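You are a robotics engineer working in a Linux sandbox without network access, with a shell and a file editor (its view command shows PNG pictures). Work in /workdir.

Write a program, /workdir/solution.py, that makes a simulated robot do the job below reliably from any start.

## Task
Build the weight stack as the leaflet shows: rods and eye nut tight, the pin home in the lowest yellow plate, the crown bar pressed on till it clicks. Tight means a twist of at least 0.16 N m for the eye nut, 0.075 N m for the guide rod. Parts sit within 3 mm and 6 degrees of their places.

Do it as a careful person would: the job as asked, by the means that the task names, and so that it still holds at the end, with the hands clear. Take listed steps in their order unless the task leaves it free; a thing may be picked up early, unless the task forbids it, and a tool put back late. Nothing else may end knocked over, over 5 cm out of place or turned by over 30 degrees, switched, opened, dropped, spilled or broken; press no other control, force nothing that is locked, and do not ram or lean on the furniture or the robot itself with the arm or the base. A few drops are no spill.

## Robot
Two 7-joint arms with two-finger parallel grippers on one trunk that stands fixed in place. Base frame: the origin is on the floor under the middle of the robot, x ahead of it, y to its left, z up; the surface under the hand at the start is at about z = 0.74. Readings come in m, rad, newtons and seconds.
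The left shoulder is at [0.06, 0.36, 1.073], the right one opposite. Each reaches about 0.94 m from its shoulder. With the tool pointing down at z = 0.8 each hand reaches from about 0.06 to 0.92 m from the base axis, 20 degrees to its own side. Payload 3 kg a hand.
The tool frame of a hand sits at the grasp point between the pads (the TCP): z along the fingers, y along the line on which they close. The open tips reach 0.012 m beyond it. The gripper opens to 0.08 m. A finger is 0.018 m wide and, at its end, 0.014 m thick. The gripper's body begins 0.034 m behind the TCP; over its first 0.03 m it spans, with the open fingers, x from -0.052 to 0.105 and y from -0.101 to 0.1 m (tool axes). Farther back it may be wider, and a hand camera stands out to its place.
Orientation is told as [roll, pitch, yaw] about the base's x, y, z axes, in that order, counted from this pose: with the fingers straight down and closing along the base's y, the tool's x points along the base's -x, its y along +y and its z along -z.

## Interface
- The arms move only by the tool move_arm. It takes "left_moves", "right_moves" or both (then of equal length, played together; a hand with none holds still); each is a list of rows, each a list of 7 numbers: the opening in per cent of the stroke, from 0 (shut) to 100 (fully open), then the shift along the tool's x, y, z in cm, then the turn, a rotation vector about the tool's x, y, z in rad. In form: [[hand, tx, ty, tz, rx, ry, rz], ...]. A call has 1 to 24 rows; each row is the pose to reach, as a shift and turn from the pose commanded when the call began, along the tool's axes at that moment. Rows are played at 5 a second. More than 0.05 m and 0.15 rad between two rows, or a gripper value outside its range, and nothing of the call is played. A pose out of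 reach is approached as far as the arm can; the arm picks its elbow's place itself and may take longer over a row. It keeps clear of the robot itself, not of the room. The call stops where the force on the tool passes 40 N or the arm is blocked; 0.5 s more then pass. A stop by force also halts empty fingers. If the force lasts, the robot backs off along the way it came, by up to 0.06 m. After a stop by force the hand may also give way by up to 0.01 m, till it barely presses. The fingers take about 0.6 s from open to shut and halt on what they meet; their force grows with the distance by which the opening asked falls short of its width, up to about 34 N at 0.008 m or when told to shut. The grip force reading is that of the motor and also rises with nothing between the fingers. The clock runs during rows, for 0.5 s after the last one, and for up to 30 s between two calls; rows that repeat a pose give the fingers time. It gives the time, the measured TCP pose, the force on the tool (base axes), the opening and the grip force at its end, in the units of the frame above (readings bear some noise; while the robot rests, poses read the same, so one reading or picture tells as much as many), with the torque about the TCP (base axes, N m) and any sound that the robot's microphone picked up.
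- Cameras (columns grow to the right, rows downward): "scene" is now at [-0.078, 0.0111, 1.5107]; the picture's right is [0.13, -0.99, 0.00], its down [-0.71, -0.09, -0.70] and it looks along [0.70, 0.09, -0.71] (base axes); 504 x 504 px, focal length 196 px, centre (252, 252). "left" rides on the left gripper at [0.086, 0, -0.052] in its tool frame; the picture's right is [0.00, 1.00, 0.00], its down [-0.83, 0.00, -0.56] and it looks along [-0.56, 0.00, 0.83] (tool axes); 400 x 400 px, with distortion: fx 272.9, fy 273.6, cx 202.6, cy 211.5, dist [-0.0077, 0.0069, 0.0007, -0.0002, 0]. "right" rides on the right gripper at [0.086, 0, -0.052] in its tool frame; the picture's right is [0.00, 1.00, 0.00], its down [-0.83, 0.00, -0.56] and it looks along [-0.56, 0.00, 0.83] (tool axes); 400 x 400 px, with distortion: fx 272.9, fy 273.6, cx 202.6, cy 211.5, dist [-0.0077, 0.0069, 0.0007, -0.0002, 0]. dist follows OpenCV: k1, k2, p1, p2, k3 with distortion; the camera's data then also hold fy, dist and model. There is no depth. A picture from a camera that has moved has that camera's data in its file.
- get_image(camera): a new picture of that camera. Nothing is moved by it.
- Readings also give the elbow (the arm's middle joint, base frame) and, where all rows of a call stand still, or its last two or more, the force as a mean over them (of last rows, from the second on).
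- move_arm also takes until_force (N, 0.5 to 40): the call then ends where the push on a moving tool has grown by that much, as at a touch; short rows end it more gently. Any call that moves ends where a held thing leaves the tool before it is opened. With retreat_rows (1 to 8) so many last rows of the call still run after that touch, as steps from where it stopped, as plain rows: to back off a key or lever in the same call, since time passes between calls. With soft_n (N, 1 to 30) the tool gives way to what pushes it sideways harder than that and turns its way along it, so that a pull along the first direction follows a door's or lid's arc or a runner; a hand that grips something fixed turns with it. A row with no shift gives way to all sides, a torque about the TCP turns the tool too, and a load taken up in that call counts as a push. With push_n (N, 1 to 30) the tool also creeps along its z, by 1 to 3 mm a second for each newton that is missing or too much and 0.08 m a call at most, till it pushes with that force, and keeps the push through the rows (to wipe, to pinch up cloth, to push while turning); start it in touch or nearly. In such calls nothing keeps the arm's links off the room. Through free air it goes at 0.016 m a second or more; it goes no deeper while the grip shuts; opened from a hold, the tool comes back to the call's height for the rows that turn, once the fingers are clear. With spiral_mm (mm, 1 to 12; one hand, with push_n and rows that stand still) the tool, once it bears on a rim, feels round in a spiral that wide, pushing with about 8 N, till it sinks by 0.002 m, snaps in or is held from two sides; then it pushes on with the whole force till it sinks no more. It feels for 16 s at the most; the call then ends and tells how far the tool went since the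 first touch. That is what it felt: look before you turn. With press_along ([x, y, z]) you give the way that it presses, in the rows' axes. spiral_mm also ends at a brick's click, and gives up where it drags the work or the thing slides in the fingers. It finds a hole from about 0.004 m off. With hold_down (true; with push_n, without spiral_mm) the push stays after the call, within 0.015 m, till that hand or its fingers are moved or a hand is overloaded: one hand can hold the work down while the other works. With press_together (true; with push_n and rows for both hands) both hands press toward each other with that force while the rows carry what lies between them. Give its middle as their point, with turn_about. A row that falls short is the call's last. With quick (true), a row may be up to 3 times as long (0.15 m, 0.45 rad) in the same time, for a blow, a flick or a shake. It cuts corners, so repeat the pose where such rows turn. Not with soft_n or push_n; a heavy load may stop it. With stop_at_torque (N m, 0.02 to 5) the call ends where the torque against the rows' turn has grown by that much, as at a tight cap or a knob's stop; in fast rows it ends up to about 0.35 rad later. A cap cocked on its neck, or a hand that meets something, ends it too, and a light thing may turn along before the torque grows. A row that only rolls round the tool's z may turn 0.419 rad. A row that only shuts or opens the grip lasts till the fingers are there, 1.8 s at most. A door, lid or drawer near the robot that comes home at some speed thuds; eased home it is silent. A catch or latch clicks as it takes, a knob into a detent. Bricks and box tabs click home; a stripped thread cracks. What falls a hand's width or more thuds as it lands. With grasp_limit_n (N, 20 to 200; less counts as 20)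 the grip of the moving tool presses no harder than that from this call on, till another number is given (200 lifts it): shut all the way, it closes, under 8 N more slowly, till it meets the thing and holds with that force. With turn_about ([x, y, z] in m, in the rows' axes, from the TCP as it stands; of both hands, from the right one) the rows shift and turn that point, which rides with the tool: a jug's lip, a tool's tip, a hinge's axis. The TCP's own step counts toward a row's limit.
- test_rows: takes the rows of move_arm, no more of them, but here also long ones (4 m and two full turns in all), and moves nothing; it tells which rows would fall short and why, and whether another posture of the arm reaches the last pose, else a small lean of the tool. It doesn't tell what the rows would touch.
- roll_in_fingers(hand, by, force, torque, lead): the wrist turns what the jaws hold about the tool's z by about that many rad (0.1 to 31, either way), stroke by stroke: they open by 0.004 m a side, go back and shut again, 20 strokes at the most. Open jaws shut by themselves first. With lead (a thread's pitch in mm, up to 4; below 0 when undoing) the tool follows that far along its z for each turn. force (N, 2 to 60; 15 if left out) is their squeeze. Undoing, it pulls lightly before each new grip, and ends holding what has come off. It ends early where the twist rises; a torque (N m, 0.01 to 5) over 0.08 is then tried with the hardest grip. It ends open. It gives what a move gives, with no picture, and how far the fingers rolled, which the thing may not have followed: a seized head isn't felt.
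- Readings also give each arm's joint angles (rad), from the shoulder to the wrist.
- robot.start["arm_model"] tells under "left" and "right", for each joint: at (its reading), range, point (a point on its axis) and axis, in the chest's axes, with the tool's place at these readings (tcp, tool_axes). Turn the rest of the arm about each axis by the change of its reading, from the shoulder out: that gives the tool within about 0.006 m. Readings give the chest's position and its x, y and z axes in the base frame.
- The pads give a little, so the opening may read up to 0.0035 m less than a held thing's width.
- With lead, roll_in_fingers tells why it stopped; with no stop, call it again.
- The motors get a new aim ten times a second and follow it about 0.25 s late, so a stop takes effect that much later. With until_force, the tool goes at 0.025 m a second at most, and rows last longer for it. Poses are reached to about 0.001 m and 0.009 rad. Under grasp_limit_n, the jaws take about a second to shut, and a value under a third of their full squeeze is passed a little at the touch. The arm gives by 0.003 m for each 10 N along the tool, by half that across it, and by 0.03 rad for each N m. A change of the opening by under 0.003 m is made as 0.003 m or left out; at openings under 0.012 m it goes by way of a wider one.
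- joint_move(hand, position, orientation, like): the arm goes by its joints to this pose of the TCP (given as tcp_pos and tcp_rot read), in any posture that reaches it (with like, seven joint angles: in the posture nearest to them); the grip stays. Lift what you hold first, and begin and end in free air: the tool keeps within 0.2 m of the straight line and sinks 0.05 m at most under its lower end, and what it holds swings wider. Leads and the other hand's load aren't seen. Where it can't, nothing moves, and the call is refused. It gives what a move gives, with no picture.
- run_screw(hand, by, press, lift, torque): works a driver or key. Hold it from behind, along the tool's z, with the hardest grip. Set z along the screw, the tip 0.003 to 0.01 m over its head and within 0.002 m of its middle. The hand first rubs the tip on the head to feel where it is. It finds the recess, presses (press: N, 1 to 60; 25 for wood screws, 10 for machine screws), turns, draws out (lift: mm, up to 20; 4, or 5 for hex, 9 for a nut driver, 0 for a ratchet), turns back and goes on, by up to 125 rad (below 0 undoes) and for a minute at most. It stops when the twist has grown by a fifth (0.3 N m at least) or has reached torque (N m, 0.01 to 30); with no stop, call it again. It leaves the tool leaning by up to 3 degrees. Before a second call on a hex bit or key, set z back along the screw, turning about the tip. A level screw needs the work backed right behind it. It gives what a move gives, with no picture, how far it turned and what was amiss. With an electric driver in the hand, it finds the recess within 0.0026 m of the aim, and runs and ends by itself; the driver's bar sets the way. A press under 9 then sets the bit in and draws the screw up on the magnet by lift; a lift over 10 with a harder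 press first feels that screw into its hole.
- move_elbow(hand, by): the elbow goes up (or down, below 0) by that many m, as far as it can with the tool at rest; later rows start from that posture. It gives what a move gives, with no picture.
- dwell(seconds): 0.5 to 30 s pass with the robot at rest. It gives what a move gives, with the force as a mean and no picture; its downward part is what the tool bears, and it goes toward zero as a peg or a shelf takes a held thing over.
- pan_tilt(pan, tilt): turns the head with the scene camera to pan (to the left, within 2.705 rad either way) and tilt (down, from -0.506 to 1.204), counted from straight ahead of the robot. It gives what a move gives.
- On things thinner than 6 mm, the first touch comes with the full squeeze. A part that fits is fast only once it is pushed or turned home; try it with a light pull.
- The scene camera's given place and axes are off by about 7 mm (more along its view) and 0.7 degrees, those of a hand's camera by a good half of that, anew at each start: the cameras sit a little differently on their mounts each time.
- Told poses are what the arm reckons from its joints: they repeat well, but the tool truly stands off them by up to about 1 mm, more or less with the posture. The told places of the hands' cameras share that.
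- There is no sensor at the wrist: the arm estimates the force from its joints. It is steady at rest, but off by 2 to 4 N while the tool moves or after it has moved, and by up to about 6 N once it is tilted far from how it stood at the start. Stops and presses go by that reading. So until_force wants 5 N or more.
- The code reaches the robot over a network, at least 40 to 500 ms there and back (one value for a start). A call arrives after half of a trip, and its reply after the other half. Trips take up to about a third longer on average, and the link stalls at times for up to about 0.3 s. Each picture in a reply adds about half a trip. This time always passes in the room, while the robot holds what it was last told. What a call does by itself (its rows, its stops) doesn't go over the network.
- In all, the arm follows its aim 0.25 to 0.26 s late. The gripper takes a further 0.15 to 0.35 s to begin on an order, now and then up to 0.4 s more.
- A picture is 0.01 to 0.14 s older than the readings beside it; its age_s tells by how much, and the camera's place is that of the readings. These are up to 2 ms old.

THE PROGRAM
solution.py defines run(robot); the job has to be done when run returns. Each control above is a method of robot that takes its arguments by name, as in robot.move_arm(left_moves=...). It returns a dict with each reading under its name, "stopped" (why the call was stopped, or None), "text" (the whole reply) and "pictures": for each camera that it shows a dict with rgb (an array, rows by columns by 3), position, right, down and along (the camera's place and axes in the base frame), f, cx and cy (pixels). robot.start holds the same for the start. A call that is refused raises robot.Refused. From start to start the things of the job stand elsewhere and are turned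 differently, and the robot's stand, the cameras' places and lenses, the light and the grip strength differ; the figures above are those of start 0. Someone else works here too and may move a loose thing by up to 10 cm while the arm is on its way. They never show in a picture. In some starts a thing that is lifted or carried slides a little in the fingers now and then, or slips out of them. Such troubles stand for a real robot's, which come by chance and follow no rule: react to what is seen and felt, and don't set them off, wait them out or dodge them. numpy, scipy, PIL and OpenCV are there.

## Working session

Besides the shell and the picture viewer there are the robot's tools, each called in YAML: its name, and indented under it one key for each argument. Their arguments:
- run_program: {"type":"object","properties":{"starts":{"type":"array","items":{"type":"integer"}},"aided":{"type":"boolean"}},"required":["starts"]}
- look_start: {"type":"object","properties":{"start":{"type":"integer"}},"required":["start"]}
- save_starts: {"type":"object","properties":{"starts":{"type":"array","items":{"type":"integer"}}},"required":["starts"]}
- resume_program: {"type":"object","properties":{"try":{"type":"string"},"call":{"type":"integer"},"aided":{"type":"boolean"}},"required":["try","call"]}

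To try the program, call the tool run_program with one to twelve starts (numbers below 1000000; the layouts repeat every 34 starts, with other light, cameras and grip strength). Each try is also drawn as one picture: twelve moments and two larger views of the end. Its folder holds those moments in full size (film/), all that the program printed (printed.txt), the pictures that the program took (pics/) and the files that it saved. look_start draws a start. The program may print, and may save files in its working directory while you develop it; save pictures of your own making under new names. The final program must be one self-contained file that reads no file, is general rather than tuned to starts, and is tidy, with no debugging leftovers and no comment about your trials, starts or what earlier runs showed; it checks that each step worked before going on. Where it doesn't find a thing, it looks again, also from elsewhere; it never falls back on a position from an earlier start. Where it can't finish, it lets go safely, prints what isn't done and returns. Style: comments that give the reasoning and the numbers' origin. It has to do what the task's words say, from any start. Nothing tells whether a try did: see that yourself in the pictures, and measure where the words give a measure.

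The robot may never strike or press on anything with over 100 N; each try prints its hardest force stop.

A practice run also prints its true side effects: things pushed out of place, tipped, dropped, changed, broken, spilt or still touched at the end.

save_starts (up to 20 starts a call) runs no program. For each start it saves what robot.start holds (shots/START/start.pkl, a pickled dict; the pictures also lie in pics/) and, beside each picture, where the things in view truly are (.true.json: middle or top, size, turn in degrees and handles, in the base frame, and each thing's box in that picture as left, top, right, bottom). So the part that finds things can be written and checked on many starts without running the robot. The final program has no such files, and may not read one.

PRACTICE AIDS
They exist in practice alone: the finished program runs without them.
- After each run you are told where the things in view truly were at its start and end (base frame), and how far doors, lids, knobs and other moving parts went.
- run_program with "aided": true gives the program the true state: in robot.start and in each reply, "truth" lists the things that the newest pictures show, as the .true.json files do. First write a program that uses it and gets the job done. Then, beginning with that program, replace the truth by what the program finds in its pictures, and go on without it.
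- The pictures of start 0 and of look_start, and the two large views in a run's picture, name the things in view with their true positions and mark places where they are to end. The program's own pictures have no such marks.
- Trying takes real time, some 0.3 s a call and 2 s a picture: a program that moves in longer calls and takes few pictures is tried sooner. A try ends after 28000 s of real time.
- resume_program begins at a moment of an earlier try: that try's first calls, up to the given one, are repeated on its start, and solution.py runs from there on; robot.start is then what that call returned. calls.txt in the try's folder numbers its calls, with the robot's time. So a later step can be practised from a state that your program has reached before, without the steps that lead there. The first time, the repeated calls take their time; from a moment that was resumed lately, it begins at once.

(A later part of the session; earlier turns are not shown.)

```bash
cd /workdir; cat src/i_bench.py src/j_handling.py
```

```text
# ----------------------------------------------------------------------------------------------
# The bench: getting about, and knowing where things are
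# ----------------------------------------------------------------------------------------------
class Hopeless(Exception):
    """The job cannot go on."""


def camera_pose(target, distance, zenith, yaw):
    """The tool pose whose camera shows the target a little below the middle, away from the fingers."""
    ahead = rot(yaw * EZ) @ EX
    eye = target + distance * (np.cos(zenith) * EZ - np.sin(zenith) * ahead)
    return frame(eye, np.sin(zenith + 0.1) * ahead - np.cos(zenith + 0.1) * EZ, cross(EZ, ahead)) @ inv(MOUNT)


class Bench:
    def __init__(self, robot):
        self.robot = robot
        self.left, self.right = self.arms = [Arm(robot, "left"), Arm(robot, "right")]
        self.things, self.table, self.base = [], AREA, None
        self.latest = None  # the newest picture of the stack

    def other(self, arm):
        return self.right if arm is self.left else self.left

    def all(self, *kinds):
        return [t for t in self.things if t.kind in kinds]

    def loose(self, *kinds):
        return [t for t in self.all(*kinds or KINDS) if not t.built]

    def around(self, *but):
        """All that stands or lies anywhere, but for these things and what the hands hold."""
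        return [t for t in self.things if t not in but and all(t is not arm.thing for arm in self.arms)]

    def fixed(self):
        return [t for t in self.around() if t.built or t.kind not in KINDS]

    def space(self, arm, *but):
        others = [] if self.other(arm) in but else [self.other(arm)]
        return Space(arm, self.around(*but) + others, max(arm.opening, arm.grip), arm.load)

    # ---- getting about

    def reach(self, arm, targets, twists=(0,), but=()):
        """Travel to the first of the targets to which there is a clear way; None if there is none."""
        space = self.space(arm, *but)
        for T in targets:
            if arm.chain.stretch(T) > 1 or space.hand(T) < 0:
                continue
            for q in arm.chain.postures(T, twists):
                way = space.route(arm.q, q) if space.clearance(q) >= 0 else None
                if way is not None:
                    arm.play(thinned(arm.aim, way + [T]) + [T])
                    return T
        return None

    def travel(self, arm, *targets, **options):
        T = self.reach(arm, targets, **options)
        if T is None:
            raise Trouble(f"no clear way for the {arm.side} arm")
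        return T

    def park(self, *arms):
        """High up before its own shoulder a hand is out of the way of everything."""
        for arm in arms:
            home = tool_pose((0.38, arm.sign * 0.42, 1.08))
            if apart(arm.aim, home) > 0.01:
                arm.leave()
                self.travel(arm, home)
                arm.raise_elbow()

    def look_at(self, arm, target, distance, zeniths, yaws, solids=(), through=()):
        """A picture of the target from the first of these directions with a clear sight, or None."""
        solids = list(solids) + solids_of(t for t in self.around() if t.top > target[2] + 0.02 and t not in through
                                          and min(s.distance(target) for s in t.solids()) > 0.01)

        def clear(T):
            eye = (T @ MOUNT)[:3, 3]
            return not any(s.hides(eye, target[None], 0.004)[0] for s in solids)

        arm.grip = arm.grip if arm.thing else STROKE
        poses = (camera_pose(target, distance * k, z, y) for k in (1, 1.35) for y in yaws for z in zeniths)
        return None if self.reach(arm, filter(clear, poses)) is None else arm.look()

    def nearer(self, p):
        return min((arm for arm in self.arms if not arm.thing), key=lambda arm: norm(p - arm.chain.points[1]))

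    def look_round(self, p, distance, count):
        """Pictures of the place p from a few sides."""
        arm = self.nearer(p)
        self.park(self.other(arm))
        outward = np.arctan2(*(p - arm.chain.points[1])[1::-1])
        views = [self.look_at(arm, p, distance, (0.55, 0.3, 0.8), outward + np.array(turns))
                 for turns in ((0, 0.3, -0.3), (-0.9, -1.3, -0.6), (0.9, 1.3, 0.6))[:count]]
        return [v for v in views if v]

    # ---- knowing where things are

    def overview(self, ahead=0.0):
        """Pictures of all that the hands can reach, in two rows, from above the tallest thing."""
        views = []
        for arm, ys in ((self.left, (0.66, 0.47, 0.28, 0.09)), (self.right, (-0.54, -0.39, -0.24, -0.07))):
            self.park(*self.arms)
            arm.grip, own = STROKE, []
            for x, pitch, row in ((0.49, 0.3, ys), (0.73, 0.15, ys[::-1])):
                for y in np.array(row) + ahead:
                    drawn_in = 0.25 * max(0, abs(y - arm.sign * 0.36) - 0.15)
                    arm.go(tool_pose((x - drawn_in, y, 1.07), 0, pitch), hold=2)
                    own.append(arm.look())
            arm.wood = wood_tint(own) if arm.wood is None else arm.wood
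            for view in own:
                view.wood, view.arm = arm.wood, arm
            views += own
        self.park(*self.arms)
        return views

    def calibrate_cameras(self, base):
        """Learn each camera's mount on the base plate, and make both arms agree on where that is."""
        middle, found = base[:3, 3], []
        for arm in self.arms:
            over, views = tool_pose((middle[0] - 0.1, middle[1], 1.08)), []
            arm.go(over)
            for yaw, zenith, distance in ((0, 0.3, 0.3), (-1.6, 0.55, 0.26), (-0.9, 0.9, 0.3),
                                          (0, 0.75, 0.22), (0.5, 0.3, 0.26), (1.0, 0.75, 0.28)):
                T = camera_pose(middle, distance, zenith, yaw * arm.sign)
                if arm.chain.postures(T):
                    arm.go(T, hold=2)
                    views.append(arm.look())
            arm.go(over)
            self.park(arm)
            found.append(calibrate(views, base))
        if any(f is None or f[1].share < 0.7 for f in found):
            return None
        common = between(found[0][1].T, found[1][1].T, 0.5)
        for arm, (fix, own) in zip(self.arms, found):
            arm.fix, arm.bias = fix, common[:3, 3] - own.T[:3, 3]
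            arm.T, arm.aim = pose(arm.bias) @ arm.T, pose(arm.bias) @ arm.aim
        return common

    def survey(self):
        for arm in self.arms:
            arm.go(shift(z=1.08 - arm.T[2, 3]) @ arm.T)
        views = []
        for aside in (0, -0.07, 0.06):
            views += self.overview(aside)
            if self.base is None:
                rough = find_base(views)
                T = None if rough is None else self.calibrate_cameras(rough)
                if T is None:
                    continue
                self.base = Thing("base", BASE, T)
                for view in views:
                    view.cam = pose(view.arm.bias) @ view.told @ view.arm.fix
            stand = find_fixture(views, FULL_STAND, 0.143, (0.130, 0.036))
            holder = find_fixture(views, FULL_HOLDER, 0.060, (0.100, 0.036))
            if stand is not None and holder is not None:
                break
        else:
            raise Hopeless("the base plate, the rods or the head plate cannot be found")
        self.things = [self.base, Thing("stand", STAND, stand), Thing("head", HEAD, stand @ PERCHED),
                       Thing("holder", HOLDER, holder)] + [Thing("rod", ROD, holder @ T) for T in RACKED]
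        parts = find_loose(views, [k for k in KINDS.values() if k.part is not NUT], self.things)
        self.table, clutter = find_clutter(views, self.things + parts)
        self.things += parts + clutter
        # The kit's own share of the table ends a little beyond its two fixtures.
        self.kit = (self.table[0] + 0.02, self.table[1] - 0.06, stand[1, 3] - 0.13, self.table[3] - 0.02)
        self.things += find_loose(views, [KINDS["nut"]], self.things, self.kit)

    def missing(self):
        return [k for k in KINDS.values() if len(self.all(k.name)) < k.count]

    def resurvey(self, aside=0.0):
        """Forget where the loose parts were, and find them afresh."""
        views = self.overview(aside)
        self.things = [t for t in self.things if t not in self.loose()]
        self.restock(views, self.kit)

    def restock(self, views, area):
        for kind in self.missing():
            found = find_loose(views, [kind], self.around(), area)
            self.things += found[:kind.count - len(self.all(kind.name))]

    def seek(self, thing):
        """The part is not where it was: look round that place, then over the whole table."""
        if thing.kind not in KINDS:
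            thing.T = thing.resting
            return
        self.things.remove(thing)
        p, count = np.append(thing.p[:2], TABLE), len(self.all(thing.kind))
        views = self.look_round(p, 0.3, 2)
        self.restock(views, (p[0] - 0.2, min(p[0] + 0.2, self.kit[1]), max(p[1] - 0.2, self.kit[2]), p[1] + 0.2))
        if len(self.all(thing.kind)) == count:
            self.resurvey()

    def confirm(self, thing, views):
        """Put the part's pose right from near pictures; False if they do not show it there."""
        solids = solids_of(t for t in self.around(thing) if norm(t.p - thing.p) < 0.3)
        if thing.part is NUT:
            f = nut_near(views, apply(thing.T, 0.015 * EZ), solids)
        else:
            T = search(thing.part, thing.T, views[0], {0: span(0.005, MM), 1: span(0.005, MM)}, solids)[0]
            f = max((close_fit(thing.part, P, views, KINDS[thing.kind].unknown, 0.002, solids) for P in (thing.T, T)),
                    key=lambda f: f.share)
        LOG("confirm", thing.kind, f.share, (f.T[:3, 3] - thing.p) * 1000)
        latest = Match(thing.part, f.T, views[-1], 1.5, solids)
        if f.share < (0.4 if thing.part is NUT else 0.5) or latest.hits < 0.25 * latest.total:
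            return False
        thing.T = f.T
        return True
# ----------------------------------------------------------------------------------------------
# Fetching parts
# ----------------------------------------------------------------------------------------------
class Handling(Bench):
    def come_over(self, thing, grip):
        """Bring the hand over the grip and look. Returns the grip's pose as the part truly lies."""
        arm, was = grip.arm, thing.T
        # Polished steel needs pictures from several sides, and an awkward grip may face away.
        views = self.look_round(thing.p, 0.18, 2) if thing.part is NUT or not grip.fitting else []
        self.park(self.other(arm))
        arm.grip = grip.opening
        self.travel(arm, shift(z=HOVER) @ grip.T)
        if not self.confirm(thing, views + [arm.look()]):
            self.seek(thing)
            return None
        G = (pose(thing.p - was[:3, 3]) if thing.part is BUFFER else thing.T @ inv(was)) @ grip.T
        space = self.space(arm, thing)
        above = space.straight(arm.q, shift(z=HOVER) @ G, -0.002)
        if apart(G, grip.T) > 0.03 or above is None or space.straight(above, G, -0.002) is None:
            return None
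        arm.settle(shift(z=HOVER) @ G, 0.6 * MM)
        return G

    def pick(self, thing, grip):
        """Lift the part by that grip. False if it lay elsewhere, so that the plan is void."""
        arm, kind = grip.arm, KINDS[thing.kind]
        G = self.come_over(thing, grip)
        if G is None:
            return False
        arm.way_out, thing.resting = arm.aim, thing.T
        if not arm.feel(shift(z=-HOVER) @ arm.aim, 9) and arm.T[2, 3] > G[2, 3] + 0.002:
            raise Trouble(f"the fingers met something beside the {thing.kind}")
        arm.take(thing, kind.squeeze)
        arm.held[1, 3] = 0
        arm.check_hold()
        arm.leave()
        arm.check_hold()
        return True

    def finished_bench(self):
        """The things that will be in the way once the stack stands."""
        stack = [Thing("rod", ROD, self.base.T @ T) for T in ROD_PLACES]
        stack.append(Thing("stack", Clutter([box((0.13, 0.036, 0.15), (0, 0, 0.084))]), self.base.T))
        return [t for t in self.fixed() if t.kind != "rod"] + stack

    def handy(self, thing, things):
        return plan_grip(self.arms, [g for g in grips(thing) if g.fitting], things + [thing], False) is not None

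    def free_places(self, thing):
        """Poses on the table where the part would be in nobody's way, the nearest first."""
        others, base = self.around(thing), self.base.p
        points = np.vstack([t.points() for t in others])
        rest = flat(0, 0, thing.resting[2, 3]) @ pose(R=thing.resting[:3, :3])
        rest = turn(z=-yaw_of(rest)) @ rest
        places, wide = [], 0.1 * (thing.part is HEAD)
        for x, y in itertools.product(np.arange(max(self.kit[0] + 0.06, 0.33), base[0] + 0.1, 0.025),
                                      np.arange(self.kit[2], self.kit[3] - 0.06, 0.025)):
            # The lanes beside the base and before its middle are left to the hands that build.
            beside = abs(x - base[0]) < 0.1 + wide and abs(y - base[1]) < 0.25 + 3 * wide
            lane = beside or x > base[0] - 0.17 - 2 * wide and abs(y - base[1]) < 0.08 + wide
            places.append((np.hypot(x - thing.p[0], y - thing.p[1]) + lane + 0.5 * max(0, x - base[0] + 0.1), x, y))
        for _, x, y in sorted(places):
            near = points[np.hypot(points[:, 0] - x, points[:, 1] - y) < 0.13 + wide]
            for yaw in np.array([0, 4, 1, -1, 3, 5, 2, -2]) * np.pi / 4:
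                T = flat(x, y, 0, yaw) @ rest
                if all((s.moved(T).distance(near[:, :3]) - near[:, 3]).min(initial=1) > 0.028 for s in thing.bulk):
                    yield T

    def put_aside(self, arm):
        """Lay down what the hand holds where it can be taken again with the right grip."""
        thing, later = arm.thing, self.finished_bench()
        later += [t for t in self.around() if t in self.loose()]
        if thing.part is HEAD:  # the camera's end up
            thing.resting = shift(z=TABLE) @ TRIPOD @ turn(z=np.pi * (arm.held[0, 0] > 0))
        empty = Space(arm, self.around(), min(STROKE, arm.opening + 0.012))
        for T in itertools.islice(self.free_places(thing), 400):
            G = T @ inv(arm.held)
            if empty.hand(G) < -0.002 or not any(empty.clearance(q) > -0.002 for q in arm.chain.postures(G)):
                continue
            if (thing.part is HEAD or self.handy(thing.at(T), later)) and self.reach(arm, [shift(z=HOVER) @ G]) is not None:
                arm.way_out = arm.aim
                if arm.feel(G, 7) or arm.T[2, 3] < G[2, 3] + 0.006:
                    LOG("put aside", thing.kind, T[:3, 3], yaw_of(T), arm.T[2, 3] - G[2, 3])
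                    arm.release(empty.opening)
                    thing.T = T
                    return arm.leave()
                arm.leave()
        raise Trouble(f"no place to lay down the {thing.kind}")

    def drag(self, thing, press, path):
        """Draw the part along the table under a fingertip: rubber on steel grips better than steel on wood."""
        arm = press.arm
        P = self.come_over(thing, press)
        if P is None:
            return
        arm.way_out = arm.aim
        LOG("drag", thing.kind, arm.side, thing.p, path[-1][1][:3, 3], press.opening, press.T[:3, 2])
        if arm.feel(shift(z=0.004) @ P, 7) and arm.feel(shift(z=-0.006) @ P, 5, 0.0015):
            raise Trouble(f"the fingertip missed the {thing.kind}")
        start, poses = arm.aim, []
        for tool, _ in path:
            poses += ramp(poses[-1] if poses else start, pose(tool[:3, 3] - press.T[:3, 3]) @ start, 0.005)
        arm.way_out = None
        try:
            arm.play(poses + poses[-1:], push_n=8, press_along=[float(v) for v in -start[2, :3]])
        finally:
            arm.by(HOVER * EZ)
        thing.T = path[-1][1]
        self.seek(thing)

    def shift_part(self, thing, depth=0):
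        """One move that makes the part easier to take. False if there is none."""
        grip = plan_grip(self.arms, grips(thing), self.around())
        if grip:
            if self.pick(thing, grip):
                self.put_aside(grip.arm)
            return True
        neighbours = sorted((t for t in self.loose() if t is not thing), key=lambda t: norm(t.p - thing.p))
        grip = plan_grip(self.arms, grips(thing), self.fixed() + [thing])
        if grip and depth < 2:
            for t in neighbours:
                if Space(grip.arm, [t], grip.opening).hand(grip.T) < 0 and self.shift_part(t, depth + 1):
                    return True
        plan = plan_drag(self.arms, thing, self.around(thing), self.table)
        if (plan is None or not plan[2]) and depth < 2:
            free = plan_drag(self.arms, thing, self.fixed(), self.table)
            for t in neighbours if free else []:
                points = t.points()[:, :3]
                if any(s.distance(points).min() < 0.012 for _, T in free[1] for s in thing.at(T).solids()):
                    if self.shift_part(t, depth + 1):
                        return True
        if plan:
            self.drag(thing, *plan[:2])
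        return plan is not None

    def clear_site(self):
        """Move away now those parts near the base that the stack would shut in."""
        passed = []
        for _ in range(30):
            later = self.finished_bench()
            shut_in = [t for t in self.loose() if t not in passed and abs(t.p[1] - self.base.p[1]) < 0.29]
            for thing in sorted(shut_in, key=lambda t: t.p[0]):
                if self.handy(thing, later) or not self.shift_part(thing):
                    passed.append(thing)
                else:
                    break
            else:
                return

    def take_upright(self, kind):
        """Draw a rod out of its holder, or take the head plate, so that its long end hangs from the hand."""
        thing = min(self.loose(kind), key=lambda t: norm(t.p - self.base.p))
        # 24 mm down the rod the hand's body still clears the top of the other one.
        at, opening, lift = (-0.024, 0.035, 0.075) if kind == "rod" else (0.004, 0.05, 0.15)
        ways = [Grip(thing.T @ pose(at * EZ, rot(a * EZ) @ DOWN), (opening,), 0, True) for a in (0, np.pi)]
        grip = plan_grip(self.arms, ways, self.around())
        if grip is None:
            raise Hopeless(f"the {kind} cannot be reached")
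        arm, views = grip.arm, []
        self.park(self.other(arm))
        arm.grip = opening
        for y in (-0.04, 0.04):
            self.travel(arm, shift(z=0.07) @ grip.T @ shift(y=y))
            views.append(arm.look())
        ground = flat(*thing.p[:2], TABLE)
        beside = [t for t in self.loose("holder", "stand", "rod") if t is not thing and norm((t.p - thing.p)[:2]) < 0.07]
        f = close_fit(Group(*[(t.part, inv(ground) @ t.T) for t in beside + [thing]]), ground, views, ON_TABLE, 0.003)
        own = close_fit(thing.part, f.T @ inv(ground) @ thing.T, views, [0.002] * 3 + [0.01, 0.01, 0.05], 0.002,
                        solids_of(beside))
        LOG("fixture", kind, f.share, own.share, (own.T[:3, 3] - thing.p) * 1000, rotvec(inv(thing.T) @ own.T))
        if own.share < 0.45:
            raise Trouble(f"the {kind} is not seen where it stood")
        G = pose(own.T[:3, 3], rot(rotvec(own.T @ inv(thing.T)) * EZ)) @ pose(-thing.p) @ grip.T
        thing.resting, thing.T = thing.T, own.T
        arm.settle(shift(z=HOVER) @ G, 0.5 * MM)
        arm.way_out = arm.aim
        if not arm.feel(shift(z=-HOVER) @ arm.aim, 9):
            raise Trouble(f"the fingers met something beside the {kind}")
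        arm.take(thing)
        arm.check_hold()
        arm.leave(shift(z=lift) @ arm.aim)
        arm.check_hold()
        return arm

    def set_head_aside(self, parts):
        """In its stand the head plate bars the way to what lies far behind it."""
        for head in self.loose("head"):
            if head.T[2, 2] > 0.9 and any(norm((t.p - head.p)[:2]) < 0.25 for t in parts):
                self.put_aside(self.take_upright("head"))
                return True
        return False

    def fetch(self, kind):
        """The arm that now holds a part of this kind, by a grip fit for building it in."""
        for arm in self.arms:
            if arm.thing and arm.thing.kind == kind:
                return arm
        if kind not in KINDS:
            return self.take_upright(kind)
        fruitless = 0
        for _ in range(14):
            parts = sorted(self.loose(kind), key=lambda t: norm(t.p - self.base.p))
            for thing in parts:
                grip = plan_grip(self.arms, [g for g in grips(thing) if g.fitting], self.around())
                if grip:
                    if self.pick(thing, grip):
                        return grip.arm
                    break
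            else:
                if not any(self.shift_part(thing) for thing in parts) and not self.set_head_aside(parts):
                    if fruitless == 2:
                        break
                    self.resurvey((-0.07, 0.06)[fruitless])
                    fruitless += 1
        raise Hopeless(f"no {kind} can be " + ("reached" if self.loose(kind) else "found"))
```

```bash
cd /workdir; cat src/k_fitting.py; cat dbg.py
```

```text
# ----------------------------------------------------------------------------------------------
# Lining a held part up with its place, and seeing whether it got there
# ----------------------------------------------------------------------------------------------
class Fitting(Handling):
    def built(self, *kinds):
        return [t for t in self.things if t.built and (not kinds or t.kind in kinds)]

    def anchor(self, views, marks, near, hidden_by=()):
        """Move the views together so that they show the marks just where these are known to be.

        What is then measured in them is relative to the marks, and free of the arm's own error.
        """
        pivot = pose(near)
        group = Group(*[(t.part, inv(pivot) @ t.T) for t in marks])
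        solids = solids_of(t for t in self.built() if all(t.T is not m.T for m in marks)) + list(hidden_by)
        f = close_fit(group, pivot, views, [0.002] * 3 + [0.002, 0.002, 0.01], 0.003, solids)
        LOG("anchor", f.share, f.count, (f.T[:3, 3] - near) * 1000, rotvec(f.T), f.spread[:3] * 1000)
        # The joints between plates of one colour do not show.
        if f.share < (0.25 if marks[0].part is PLATE else 0.5):
            raise Trouble("the stack is not seen where it stood")
        for view in views:
            view.cam, view.tool = pivot @ inv(f.T) @ view.cam, pivot @ inv(f.T) @ view.tool

    def regard(self, arm, views):
        """Measure how the part sits in the hand. Between the pads it can slide and swing."""
        thing, G = arm.thing, arm.T
        in_hand, solids = Group((thing.part, arm.held)), solids_of(self.built())
        solids += [s.moved(G) for s in finger_solids(arm.opening)]
        slid = search(in_hand, G, views[0], {0: span(0.008, MM), 2: span(0.008, MM), 4: span(0.15, 0.03)}, solids)[0]
        f = max((close_fit(in_hand, P, views, (0.003, 0.001, 0.003, 0.01, 0.05, 0.01), 0.002, solids) for P in (G, slid)),
                key=lambda f: f.share)
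        LOG("regard", thing.kind, f.share, f.count, (inv(G) @ f.T)[:3, 3] * 1000, rotvec(inv(G) @ f.T), f.spread[:3] * 1000, f.spread[3:])
        if f.share < 0.4:
            raise Trouble(f"the {thing.kind} is not seen in the hand")
        arm.held = inv(G) @ f.T @ arm.held

    def line_up(self, arm, marks, mouth, target, distance, zeniths):
        """Measure the held part against the marks: by its own hand's camera, and by the other's from across."""
        helper, hand = self.other(arm), arm.solids()
        load, views = [s.moved(arm.T) for s in arm.load], [arm.look()]
        self.anchor(views, marks, mouth, load)
        view = self.look_at(helper, target, distance, zeniths, -helper.sign * np.array([1.2, 1.0, 1.9, 0.8, 1.4]), hand)
        if view:
            self.anchor([view], marks, mouth, hand + load)
            views.insert(0, view)
        self.regard(arm, views)
        self.park(helper)

    def sink(self, arm, G, way=-EZ, force=6):
        """Move the held part along `way` until the tool is as far as G. At a rim, feel round for the hole."""
        for _ in range(3):
            if arm.feel(pose(way * ((G[:3, 3] - arm.aim[:3, 3]) @ way)) @ arm.aim, force, 0.003):
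                return
            if (G[:3, 3] - arm.T[:3, 3]) @ way < MM:
                return
            LOG("caught", arm.thing.kind, arm.T[:3, 3] - G[:3, 3], arm.force)
            arm.play([arm.aim] * 2, push_n=7, spiral_mm=3, press_along=[float(v) for v in way @ arm.aim[:3, :3]])
        raise Trouble(f"the {arm.thing.kind} does not find its hole")

    def grasp(self, arm, thing, G, opening, away):
        """Shut the jaws on a part that is in the stack already, coming from `away`."""
        arm.grip = opening
        if apart(arm.aim, G) > 0.08:
            arm.leave()
            self.travel(arm, pose(away) @ G)
        arm.way_out = pose(away) @ G
        if not arm.feel(G, 8):
            raise Trouble(f"the fingers met something beside the {thing.kind}")
        arm.take(thing)
        arm.check_hold()

    def inspect(self, arm, goal, yaw):
        """A picture of that place in the stack, from before it and to one side."""
        self.park(self.other(arm))
        height = goal[2, 3] - self.base.p[2]
        view = self.look_at(arm, goal[:3, 3] - 0.35 * height * EZ, 0.17 + 0.5 * height, (1.0, 0.8, 0.6),
                            arm.sign * (yaw + np.array([0, 0.3, -0.3, 0.6])), through=self.built())
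        if view is None:
            raise Trouble("no clear view of the stack")
        return view

    def locate(self, thing, goal, view):
        """The part's pose at its place or on the way in, as the picture shows it; None if it does not."""
        solids = solids_of(self.built())
        self.anchor([view], [self.base] + self.built("rod"), goal[:3, 3], thing.at(goal).solids())
        # Its hole or its rods leave the part one way to go, so a single picture tells how far it is.
        if thing.part is PIN:  # part way in, its knob droops
            ways = {0: np.arange(-0.034, MM, 0.002), 2: np.arange(-0.008, MM, 0.002), 4: np.arange(-0.2, 0.01, 0.05)}
            play = (0.003, 0.5 * MM, 0.7 * MM, 0, 0.05, 0.02)
        else:
            ways = {2: np.arange(0, 0.013 if thing.part in (ROD, NUT) else ROD_PLACES[0][2, 3] + self.base.p[2] - goal[2, 3], MM)}
            play = (0.4 * MM, 0.4 * MM, 0.003, 0.01, 0.02, 0.1 if thing.part is NUT else 0.01)
        starts = [goal @ turn(z=a) for a in np.arange(0, np.pi, 0.2 if thing.part is NUT else 4)]
        fits = [close_fit(thing.part, T, [view], play, 0.002, solids)
                for T in [thing.T] + [search(thing.part, T, view, ways, solids)[0] for T in starts]]
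        f = fits[0] if fits[0].share > 0.7 else max(fits, key=lambda f: f.share)
        LOG("locate", thing.kind, f.share, f.count, (inv(goal) @ f.T)[:3, 3] * 1000, rotvec(inv(goal) @ f.T), f.spread[:3] * 1000, fits[0].share)
        return f.T if f.share > 0.5 else None

    def sits(self, arm, thing, goal, view=None):
        """Whether the part is seen at its place. In doubt, look again from two more sides."""
        seen, way = None, goal[:3, 0] if thing.part is PIN else -EZ
        for yaw in [None] * (view is not None) + [-0.6, 0.4]:
            self.latest = view if yaw is None else self.inspect(arm, goal, yaw)
            T = self.locate(thing, goal, self.latest)
            if T is not None and (goal[:3, 3] - T[:3, 3]) @ way < 2 * MM:
                thing.T = pose(goal[:3, 3], T[:3, :3]) if thing.part is NUT else goal
                return True
            seen = seen if T is None else T
        thing.T, thing.entered = (thing.T, False) if seen is None else (seen, True)
        return False

import pickle, time, traceback, glob, os
np.set_printoptions(precision=4,suppress=True,linewidth=250)
class Counting:
    def __init__(s,r): s.r=r; s.n=0; s.t=0; s.last_move=0; s.start=r.start; s.Refused=r.Refused; s.truth=None
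    def __getattr__(s,k):
        f=getattr(s.r,k)
        def g(**kw):
            s.n+=1; out=f(**kw); s.t=out.get('t',s.t)
            if k!='get_image': s.last_move=s.n
            t=out['text']
            if out.get('stopped') or k=='roll_in_fingers' or any(w in t for w in('out of reach','leant','blocked','heard','went since')):
                ex=[l for l in t.split('\n') if not l.startswith(('left_','right_','chest','head','t:')) and 'joints allow' not in l]
                LOG('   !!',k,' | '.join(ex).replace("the force on the tool changed by as much as was asked; the commanded pose now lies on the row's line, as far along as the tool got",'touch')[:330])
            if 'passed its limit' in t and RESUME: raise KeyError('force stop')
            return out
        return g
ROBOT=None; LOGF=None
def LOG(*a):
    global LOGF
    if ROBOT is None: return print(*a)
    if LOGF is None: LOGF=open('log.txt','a')
    f=lambda x: np.array2string(np.asarray(x),precision=4 if np.abs(x).max()<.3 else 3 if np.abs(x).max()<1.5 else 1,suppress_small=True) if isinstance(x,np.ndarray) and x.size else f'{x:.4g}' if isinstance(x,float) else str(x)
    LOGF.write(f'[{ROBOT.n} {ROBOT.t:.0f}s v{NV[0]-1}] '+' '.join(map(f,a))+'\n'); LOGF.flush()
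NV=[0]
_look=Arm.look
def _dlook(s):
    v=_look(s); d={k:x for k,x in v.__dict__.items() if k in('told','cam','tool','opening','f','c','dist','size','wood')}
    d|={'side':s.side,'T':s.T,'rgb':v.rgb,'classes':None,'held':s.held if s.thing else None,'kind':s.thing and s.thing.kind}
    pickle.dump(d,open(f'v{NV[0]:03d}.pkl','wb')); NV[0]+=1; return v
Arm.look=_dlook
PARTS=dict(base=BASE,head=HEAD,stand=STAND,holder=HOLDER,rod=ROD)|{k:v.part for k,v in KINDS.items()}
def dump_things(things): return [(t.kind,t.T,t.built,[(s.T,s.half,s.round) for s in t.part.solids] if t.kind in('clutter','wall') else None) for t in things]
def load_things(L):
    out=[]
    for k,T,b,so in L:
        t=Thing(k,Clutter([Solid(*x) for x in so]) if so else PARTS[k],T); t.built=t.entered=b; out.append(t)
    return out
def checkpoint(b,k):
    for a in b.arms: a.play([a.aim])
    d=dict(step=k,call=ROBOT.n,things=dump_things(b.things),table=b.table,kit=b.kit,start=START,arms=[dict(fix=a.fix,bias=a.bias,wood=a.wood,grip=a.grip,aim=a.aim) for a in b.arms])
    pickle.dump(d,open(f'ck{k+2:02d}.pkl','wb')); LOG('=== checkpoint',k+2,'call',ROBOT.n,'cpu %.0f'%time.process_time(),'q3',b.left.q[2],b.right.q[2])
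def restore(robot,path):
    global START
    d=pickle.load(open(path,'rb')); START=d['start']; now=robot.start
    robot.start=dict(START)|{k:v for k,v in now.items() if k!='arm_model'}
    b=Builder(robot); robot.n=d['call']
    b.things=load_things(d['things']); b.base=b.all('base')[0]; b.table,b.kit=d['table'],d['kit']
    for a,x in zip(b.arms,d['arms']): a.__dict__.update(x); a.read(now)
    return b,d['step']
def run(robot):
    global ROBOT,START
    ROBOT=Counting(robot)
    try:
        if RESUME: b,k0=restore(ROBOT,RESUME)
        else:
            START={k:v for k,v in robot.start.items() if k not in('pictures','truth')}
            b=Builder(ROBOT); b.survey(); k0=-1
            LOG('found',[(t.kind,*map(float,t.p[:2].round(3))) for t in b.things],'missing',[k.name for k in b.missing()],'bias',b.left.bias*1000)
            checkpoint(b,-1)
        if 'exp' in globals():
            for a in b.arms: a.aim=a.T; a.grip=a.opening
            k0=exp(b)
        if k0<0: b.prepare(); k0=0; checkpoint(b,0)
        for k,s in enumerate(b.plan()):
            if k>=k0 and k<STOP: LOG('--- step',k,s[0]); b.step(*s); (k>15 and b.keep_pin_home()); checkpoint(b,k+1)
        b.park(*b.arms); print('done',ROBOT.n,'calls',ROBOT.t,'s')
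    except Exception as e:
        LOG(traceback.format_exc()); print('FAILED',repr(e)[:200])
```

```bash
cd /workdir; cat src/l_steps.py
```

```text
# ----------------------------------------------------------------------------------------------
# The leaflet's steps
# ----------------------------------------------------------------------------------------------
# The tool's yaw from the rods' line within which the hand's body sinks between the rods.
WINDOW = 0.87


class Builder(Fitting):
    """Each step has two halves: entering the part, and driving it home. The second can be repeated."""

    def find_thread(self, arm, entered):
        """Lower the part into the thread's lead-in, where it rests 7.5 mm above its place; on the rim it is 11."""
        for _ in range(3):
            arm.feel(shift(z=-0.010) @ arm.aim, 5, 0.002)
            LOG("touch", arm.thing.kind, ((arm.T @ arm.held)[:3, 3] - entered[:3, 3]) * 1000, arm.force)
            if (arm.T @ arm.held)[2, 3] < entered[2, 3]:
                return
            arm.play([arm.aim] * 2, push_n=6, spiral_mm=3)
        raise Trouble(f"the {arm.thing.kind} does not find its thread")

    def try_thread(self, arm):
        """A light pull tells whether the thread has caught."""
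        if arm.feel(shift(z=0.004) @ arm.aim, 5, 0.001):
            raise Trouble(f"the {arm.thing.kind}'s thread has not caught")
        arm.thing.entered = True

    def enter_rod(self, arm, goal):
        foot = apply(goal, -(ROD_LENGTH - 0.011) * EZ)  # the mouth of the hole

        def upright(height):
            """The tool's pose with the rod upright and its end so high over the mouth."""
            P = arm.aim @ arm.held
            return frame(foot + (ROD_LENGTH + height) * EZ, EZ, P[:3, 0]) @ inv(arm.held)

        self.travel(arm, *[pose(foot + (ROD_LENGTH + 0.015) * EZ - R @ arm.held[:3, 3], R)
                           for R in (rot(a * EZ) @ DOWN for a in (0, 0.5, -0.5))])
        arm.way_out = arm.aim
        arm.settle(upright(0.006), MM)
        self.line_up(arm, [self.base] + self.built("rod"), foot, foot + 0.04 * EZ, 0.22, (1.0, 0.8))
        arm.settle(upright(0.002), point=apply(arm.held, -ROD_LENGTH * EZ))
        self.find_thread(arm, shift(z=0.0093) @ goal)
        arm.roll(3.0, 0.13)
        arm.jaws(0)
        self.try_thread(arm)

    def tighten_rod(self, arm, rod, goal):
        if not arm.thing:
            self.grasp(arm, rod, tool_pose(rod.p - 0.024 * EZ), 0.035, 0.06 * EZ)
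        arm.thing, rod.T, arm.way_out = None, goal, shift(z=0.06) @ arm.aim
        # 0.13 N m leaves a margin over the task's 0.075. The thread takes six turns, a call about three.
        if not any(arm.roll(31, 0.13) for _ in range(3)):
            raise Trouble("the rod does not come tight")
        arm.jaws(0.035)
        arm.leave()

    def thread(self, arm, goal, entry, depth):
        """Set the held part over the rods, `entry` above its place, and lead it down by `depth`."""
        thing, rods = arm.thing, self.built("rod")
        spins = np.arange(16) * np.pi / 8 if thing.part is BUFFER else (0, np.pi)
        places = [shift(z=entry) @ goal @ turn(z=a) for a in spins]
        bare = Space(arm, self.around(), arm.opening + 0.014)
        # The camera goes to the arm's own side, which leaves the other side to the other hand.
        for P in sorted(places, key=lambda P: -arm.sign * (P @ inv(arm.held))[1, 0]):
            G = P @ inv(arm.held)
            if bare.hand(shift(z=-depth) @ G) >= -0.003 and self.reach(arm, [shift(z=0.055) @ G @ shift(y=0.04)]) is not None:
                break
        else:
            raise Trouble(f"no way to bring the {thing.kind} over the rods")
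        arm.play([arm.aim])
        views = [arm.look()]
        hidden = [s.moved(arm.T) for s in arm.load]
        arm.go(shift(z=0.055) @ G @ shift(y=-0.04), hold=2)
        arm.check_hold()
        views.append(arm.look())
        self.anchor(views, [Thing("rod", ROD_TOP, t.T) for t in rods], np.append(goal[:2, 3], rods[0].p[2]),
                    hidden + [s.moved(arm.T) for s in arm.load])
        self.regard(arm, views[1:])
        G = P @ inv(arm.held)
        arm.go(shift(z=0.02) @ G, 0.02, hold=0)
        arm.way_out = arm.aim
        arm.settle(G, point=apply(arm.held, -0.131 * EZ * (thing.part is HEAD)))
        return shift(z=-depth) @ G

    def enter_on_rods(self, arm, goal):
        """A plate or buffer goes from 10 mm over the rods' tops to well down their shafts."""
        self.sink(arm, self.thread(arm, goal, self.built("rod")[0].p[2] + 0.010 - goal[2, 3], 0.041))
        arm.thing.entered = True

    def enter_head(self, arm, goal):
        # The stem's end, 131 mm down, enters the stack before the plate meets the rods.
        self.sink(arm, self.thread(arm, goal, 0.127, 0.067))
        arm.thing.entered = True

    def let_slide(self, arm, thing, goal):
        """A rubber buffer is left to slide down its rod; if it has stuck, it is led down."""
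        if not arm.thing:
            return self.hand_down(arm, thing, goal)
        arm.release(0.04)
        thing.T = goal
        arm.leave(shift(z=0.07) @ arm.aim)

    def hand_down(self, arm, thing, goal):
        """The hand from above cannot follow a plate down the rods, so the other takes it by its end."""
        helper, reach = self.other(arm), 0.058
        if thing.part is BUFFER:
            helper, reach = self.left if goal[1, 3] > self.base.p[1] else self.right, 0.008
        if arm.thing:
            thing.T = arm.T @ arm.held
        else:
            self.park(self.other(helper))
        outward, helper.grip = goal[:3, 0] * np.sign(goal[1, 0]) * helper.sign, 0.05
        space = Space(helper, self.around(thing) + [self.other(helper).without_load()], helper.grip)
        for lean in (0.26, 0.17, 0.08):
            G = frame(thing.p + reach * outward + 0.004 * EZ, -np.cos(lean) * outward - np.sin(lean) * EZ, EZ)
            if space.hand(G) >= -0.003 and self.reach(helper, [pose(0.07 * outward) @ G]) is not None:
                break
        else:
            raise Trouble(f"the {helper.side} hand cannot get at the {thing.kind}")
        helper.way_out = helper.aim
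        helper.go(G, 0.015)
        helper.jaws(KINDS["buffer"].squeeze * (thing.part is BUFFER))
        LOG("helper grip", helper.opening, helper.squeeze, helper.force)
        if arm.thing:
            arm.release(0.05)
            arm.leave(shift(z=0.08) @ arm.aim)
        # Down to 3 mm over its place, or as far as the table lets the hand go.
        space, q, drop = Space(helper, self.around(thing), 0.05), helper.q, 0
        while drop < thing.p[2] - goal[2, 3] - 0.0045:
            q = helper.chain.inverse(shift(z=-drop - 0.003) @ G, q)
            if q is None or space.clearance(q) < -0.002:
                break
            drop += 0.003
        helper.way_out, thing.T = None, goal
        try:
            helper.feel(shift(z=-drop) @ helper.aim, 14)
            LOG("lowered", helper.T[2, 3] - 0.004 - goal[2, 3], helper.force)
        finally:
            helper.jaws(0.05)
            helper.by(0.07 * outward + 0.02 * EZ, hold=1)
        return helper.look()

    def enter_pin(self, arm, goal):
        pin, way = arm.thing, goal[:3, 0]
        hole, plates = apply(goal, 0.011 * EX), self.built("red", "yellow")[-5:]

        def out_by(length):
            return pose(-length * way) @ goal @ inv(arm.held)

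        self.travel(arm, out_by(0.06))
        arm.way_out = arm.aim
        arm.settle(out_by(0.046), MM)
        view = arm.look()
        self.anchor([view], plates, hole, pin.at(arm.T @ arm.held).solids())
        self.regard(arm, [view])
        arm.settle(out_by(0.042), point=apply(arm.held, PIN_TIP * EX))
        # The hand's body lets the 40 mm shaft go in by 16 mm. Let go there, the knob droops.
        self.sink(arm, out_by(0.024), way)
        pin.entered = True
        arm.release(0.034)
        mouth, hanging, view = pose(hole, goal[:3, :3]), Group((PIN, shift(x=-0.035))), arm.look()
        self.anchor([view], plates, hole, pin.solids())
        T = search(hanging, mouth, view, {4: span(0.2, 0.02), 5: span(0.1, 0.02)})[0]
        f = close_fit(hanging, T, [view], (0.001, 0, 0, 0, 0.1, 0.1), 0.001)
        LOG("hanging", f.share, (f.T[:3, 3] - hole) * 1000, rotvec(inv(mouth) @ f.T))
        if f.share < 0.5:
            raise Trouble("the pin is not seen in its hole")
        pin.T = f.T @ shift(x=-0.035)

    def push_pin(self, arm, pin, goal):
        """Leaning back by 41 degrees, the hand can follow the knob right up to the plate."""
        way, droop = goal[:3, 0], rotvec(inv(goal) @ pin.T)[1]
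        G = tool_pose(apply(pin.T, -0.007 * EX), yaw_of(goal), droop - 0.72)
        self.grasp(arm, pin, G, 0.034, 0.02 * EZ - 0.05 * way)
        arm.settle(pose(way * ((pin.p - goal[:3, 3]) @ way)) @ goal @ inv(arm.held))
        for force in (8, 14, 20, 26):
            short = (goal[:3, 3] - (arm.aim @ arm.held)[:3, 3]) @ way
            arm.feel(pose(way * (short + 0.016)) @ arm.aim, force, 0.002)
            LOG("pin push", ((arm.T @ arm.held)[:3, 3] - goal[:3, 3]) * 1000, arm.force)
            if force > 8 and (goal[:3, 3] - (arm.T @ arm.held)[:3, 3]) @ way < 0.002:
                break
        arm.release(0.034)
        pin.T = goal
        arm.leave()

    def pass_nut(self, arm):
        """A lying nut is taken by its collar; turned upright, the other hand can take it by the ring."""
        helper, nut = self.other(arm), arm.thing
        self.park(helper)
        helper.grip = 0.018
        ring_top = shift(z=RING_AT + 0.0175)
        places = [flat(self.base.p[0] - back, y, 1.0, yaw) for back in (0.1, 0.18) for y in (0, arm.sign * -0.1)
                  for yaw in np.arange(16) * np.pi / 8]
        for P in sorted(places, key=lambda P: (P @ inv(arm.held))[:3, 2] @ (-0.5, arm.sign, 0)):
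            if self.reach(arm, [P @ inv(arm.held)], twists=(0, 1.5, -1.5)) is not None:
                break
        else:
            raise Trouble("no room to pass the nut over")
        arm.check_hold()
        nut.T = arm.T @ arm.held
        G = self.travel(helper, *[shift(z=0.035) @ nut.T @ ring_top @ pose(R=rot(a * EZ) @ DOWN) for a in (0, np.pi)])
        on_nut = inv(nut.T) @ shift(z=-0.035) @ G
        view = helper.look()
        f = close_fit(NUT, nut.T, [view], [0.002] * 3 + [0.1, 0.03, 0.03], 0.003, arm.solids())
        LOG("pass", f.share, (f.T[:3, 3] - nut.p) * 1000, rotvec(inv(nut.T) @ f.T))
        nut.T = f.T
        helper.settle(f.T @ shift(z=0.025) @ on_nut)
        helper.way_out = helper.aim
        if not helper.feel(f.T @ shift(z=-0.025) @ inv(f.T) @ helper.aim, 7):
            raise Trouble("the fingers met the nut's ring")
        helper.take(nut)
        helper.check_hold()
        arm.thing = None
        arm.jaws(0.034)
        arm.go(arm.aim @ shift(z=-0.06), 0.02)
        helper.leave()
        self.park(arm)
        nut.resting = flat(0, 0, TABLE) @ NUT_RESTS[0]
        return helper

    def enter_nut(self, arm, goal):
        """The thread takes six turns: begun at this angle, the ring comes home inside the window."""
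        if arm.opening > 0.012:
            arm = self.pass_nut(arm)
        nut, mouth, rods = arm.thing, goal[:3, 3] + 0.012 * EZ, yaw_of(self.base.T)

        def upright(height, yaw):
            P = frame(goal[:3, 3] + height * EZ, EZ, (tool_pose(mouth, rods + yaw) @ arm.held)[:3, 0])
            return P @ inv(arm.held)

        self.travel(arm, upright(0.06, np.pi / 2))
        arm.way_out = arm.aim
        arm.settle(upright(0.017, np.pi / 2), MM)
        self.line_up(arm, self.built("head", "rod"), mouth, mouth, 0.25, (1.25, 1.05))
        arm.settle(upright(0.014, 0.25), point=apply(arm.held, -COLLAR * EZ))
        self.find_thread(arm, shift(z=0.0095) @ goal)
        axis = pose((arm.T @ arm.held)[:3, 3])
        arm.play([axis @ turn(z=-a) @ inv(axis) @ arm.aim for a in np.linspace(0, 0.25 + WINDOW, 14)], push_n=4)
        LOG("nut turned", ((arm.T @ arm.held)[:3, 3] - goal[:3, 3]) * 1000, arm.force)
        self.try_thread(arm)
        nut.T, self.free_strokes = flat(*goal[:3, 3], rods - WINDOW), 11

    def tighten_nut(self, arm, nut, goal):
        """Half a turn at a time, since the jaws can only hold the ring by its flat sides.

        Over the rods the hand's body lets the pads reach just the ring's top. That runs the nut down,
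        but the final twist wants the deeper grip that the window between the rods allows.
        """
        rods, top = yaw_of(self.base.T), self.built("rod")[0].p[2]

        def hand(yaw, depth):
            return tool_pose((*goal[:2, 3], top - depth), rods + yaw)

        def swing(start, end, depth, step):
            arm.play([hand(a, depth) for a in np.linspace(start, end, int(abs(end - start) / step) + 2)])

        def hand_yaw():
            return wrap(yaw_of(arm.T) - np.pi - rods)

        def take_ring(yaw, depth):
            arm.way_out = hand(yaw, 0.005)
            arm.jaws(0.016)
            swing(hand_yaw(), yaw, 0.017, 0.4)
            if not arm.feel(hand(yaw, depth), 8, 0.004):
                raise Trouble("the fingers came down on the nut's ring")
            arm.jaws(0)
            LOG("ring", yaw, arm.opening, arm.force, (arm.T[:3, 3] - goal[:3, 3]) * 1000, arm.q[6])
            if not 0.004 < arm.opening < 0.012:
                raise Trouble("the fingers missed the nut's ring")

        if not arm.thing:
            arm.grip = 0.016
            self.travel(arm, hand(0, 0.005))
        arm.thing, tight = None, 0
        for _ in range(22):
            yaw = (yaw_of(nut.T) - rods + WINDOW - 0.2) % np.pi - WINDOW + 0.2
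            inside = yaw < WINDOW + 0.05
            if not tight:
                take_ring(yaw, 0.040 if inside and not self.free_strokes else 0.0315)
            if self.free_strokes:
                self.free_strokes -= 1
                swing(yaw, -WINDOW, 0.0315, 0.25)
            else:
                # 0.22 N m leaves a margin over the task's 0.16. The pads wind up, so it is asked for twice.
                by = 0.2 if tight else min(1.5, yaw + WINDOW if inside else yaw - WINDOW)
                tight = tight + 1 if arm.roll(by, 0.22) else 0
                LOG("roll", yaw, by, hand_yaw(), tight, arm.opening, arm.T[2, 3] - top)
            nut.T = flat(*goal[:3, 3], rods + hand_yaw())
            if tight == 2:
                arm.jaws(0.016)
                arm.leave(shift(z=0.07) @ arm.aim)
                return
        raise Trouble("the nut does not come tight")

    def enter_crown(self, arm, goal):
        # It rests on the spigots' catches 2 mm above its place.
        self.sink(arm, self.thread(arm, goal, 0.015, 0.011))
        arm.thing.entered = True

    def press_crown(self, arm, crown, goal):
        if not arm.thing:
            self.grasp(arm, crown, tool_pose(crown.p + 0.004 * EZ, yaw_of(self.base.T)), 0.05, 0.05 * EZ)
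        for force in (8, 15, 22, 28, 34, 34):
            clicked = arm.clicked  # one more push after the click makes sure of both rods
            # The arm gives by half a millimetre for each newton.
            arm.feel(shift(z=goal[2, 3] - 0.022 - (arm.aim @ arm.held)[2, 3]) @ arm.aim, force, 0.0015)
            LOG("crown push", ((arm.T @ arm.held)[:3, 3] - goal[:3, 3]) * 1000, arm.force)
            if clicked:
                break
        else:
            raise Trouble("the crown bar does not click")
        arm.release(0.05)
        crown.T = goal
        arm.leave(shift(z=0.05) @ arm.aim)

    def clear_hands(self):
        """Get the hands out of tight places. Returns what they have lost or had to let go."""
        gone = []

        def let_go(arm):
            gone.append(arm.thing)
            arm.release(min(STROKE, arm.opening + 0.012))

        for arm in self.arms:
            arm.play([arm.aim])
            if not arm.thing and arm.squeeze > 2 or arm.thing and (arm.thing.entered or not arm.holds()):
                let_go(arm)
        if self.left.thing and self.left.thing is self.right.thing:
            let_go(min(self.arms, key=lambda arm: arm.opening))
        for arm in self.arms:
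            if not arm.leave(until_force=15):
                let_go(arm)
                arm.leave()
        return [t for t in gone if t and all(t is not arm.thing for arm in self.arms)]

    def recover(self, goal=None):
        """After trouble: empty the hands, and find again what they have lost."""
        lost = self.clear_hands()
        for arm in self.arms:
            if arm.thing and arm.thing.kind in KINDS:
                self.put_aside(arm)
        for thing in lost:
            # What slipped over its place may well have gone in.
            thing.entered |= goal is not None and norm((thing.p - goal[:3, 3])[:2]) < 0.03
            if not thing.entered:
                self.seek(thing)

    def step(self, kind, place, enter, drive, thing=None):
        """Build in a part of this kind, or go on with the given one."""
        arm, troubled = self.nearer(self.base.p), thing is not None
        for _ in range(7):
            goal = self.base.T @ place
            try:
                if troubled:
                    self.recover(goal)
                if troubled and thing and thing.entered:
                    if self.sits(arm, thing, goal) and drive in (self.hand_down, self.let_slide):
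                        break
                    if not thing.entered:
                        self.seek(thing)
                if not (thing and thing.entered):
                    arm = self.fetch(kind)
                    thing = arm.thing
                    enter(arm, goal)
                    arm = next((a for a in self.arms if a.thing), arm)
                if self.sits(arm, thing, goal, drive(arm, thing, goal)):
                    break
                thing.entered = True
                raise Trouble("it is not seen at its place")
            except Trouble as trouble:
                LOG("TROUBLE", kind, trouble)
                print(f"{kind}: {trouble}; trying again")
                troubled = True
        else:
            raise Hopeless(f"the {kind} could not be put in its place")
        thing.built = True

    def keep_pin_home(self):
        """Nothing holds the pin in its hole, so it is looked at again in each later picture of the stack."""
        goal = self.base.T @ PIN_PLACE
        for pin in self.built("pin"):
            pin.built = False
            try:
                pin.built = self.sits(self.nearer(pin.p), pin, goal, self.latest)
            except Trouble as trouble:
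                print(f"looking at the pin: {trouble}")
            if not pin.built:
                print("the pin is not seen home any more")
                pin.entered = True
                self.step("pin", PIN_PLACE, self.enter_pin, self.push_pin, pin)

    def plan(self):
        steps = [("rod", T, self.enter_rod, self.tighten_rod) for T in ROD_PLACES]
        steps += [("buffer", T, self.enter_on_rods, self.let_slide) for T in LOW_BUFFERS]
        steps += [(colour, T, self.enter_on_rods, self.hand_down) for colour, T in zip(COLOURS, PLATE_PLACES)]
        steps += [("head", HEAD_PLACE, self.enter_head, self.hand_down), ("pin", PIN_PLACE, self.enter_pin, self.push_pin),
                  ("nut", NUT_PLACE, self.enter_nut, self.tighten_nut)]
        steps += [("buffer", T, self.enter_on_rods, self.let_slide) for T in HIGH_BUFFERS]
        return steps + [("crown", CROWN_PLACE, self.enter_crown, self.press_crown)]

    def prepare(self):
        for troubled in range(6):
            try:
                if troubled:
                    self.recover()
                return self.clear_site()
            except Trouble as trouble:
                LOG("TROUBLE", trouble)
                print(f"clearing the site: {trouble}; trying again")
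```

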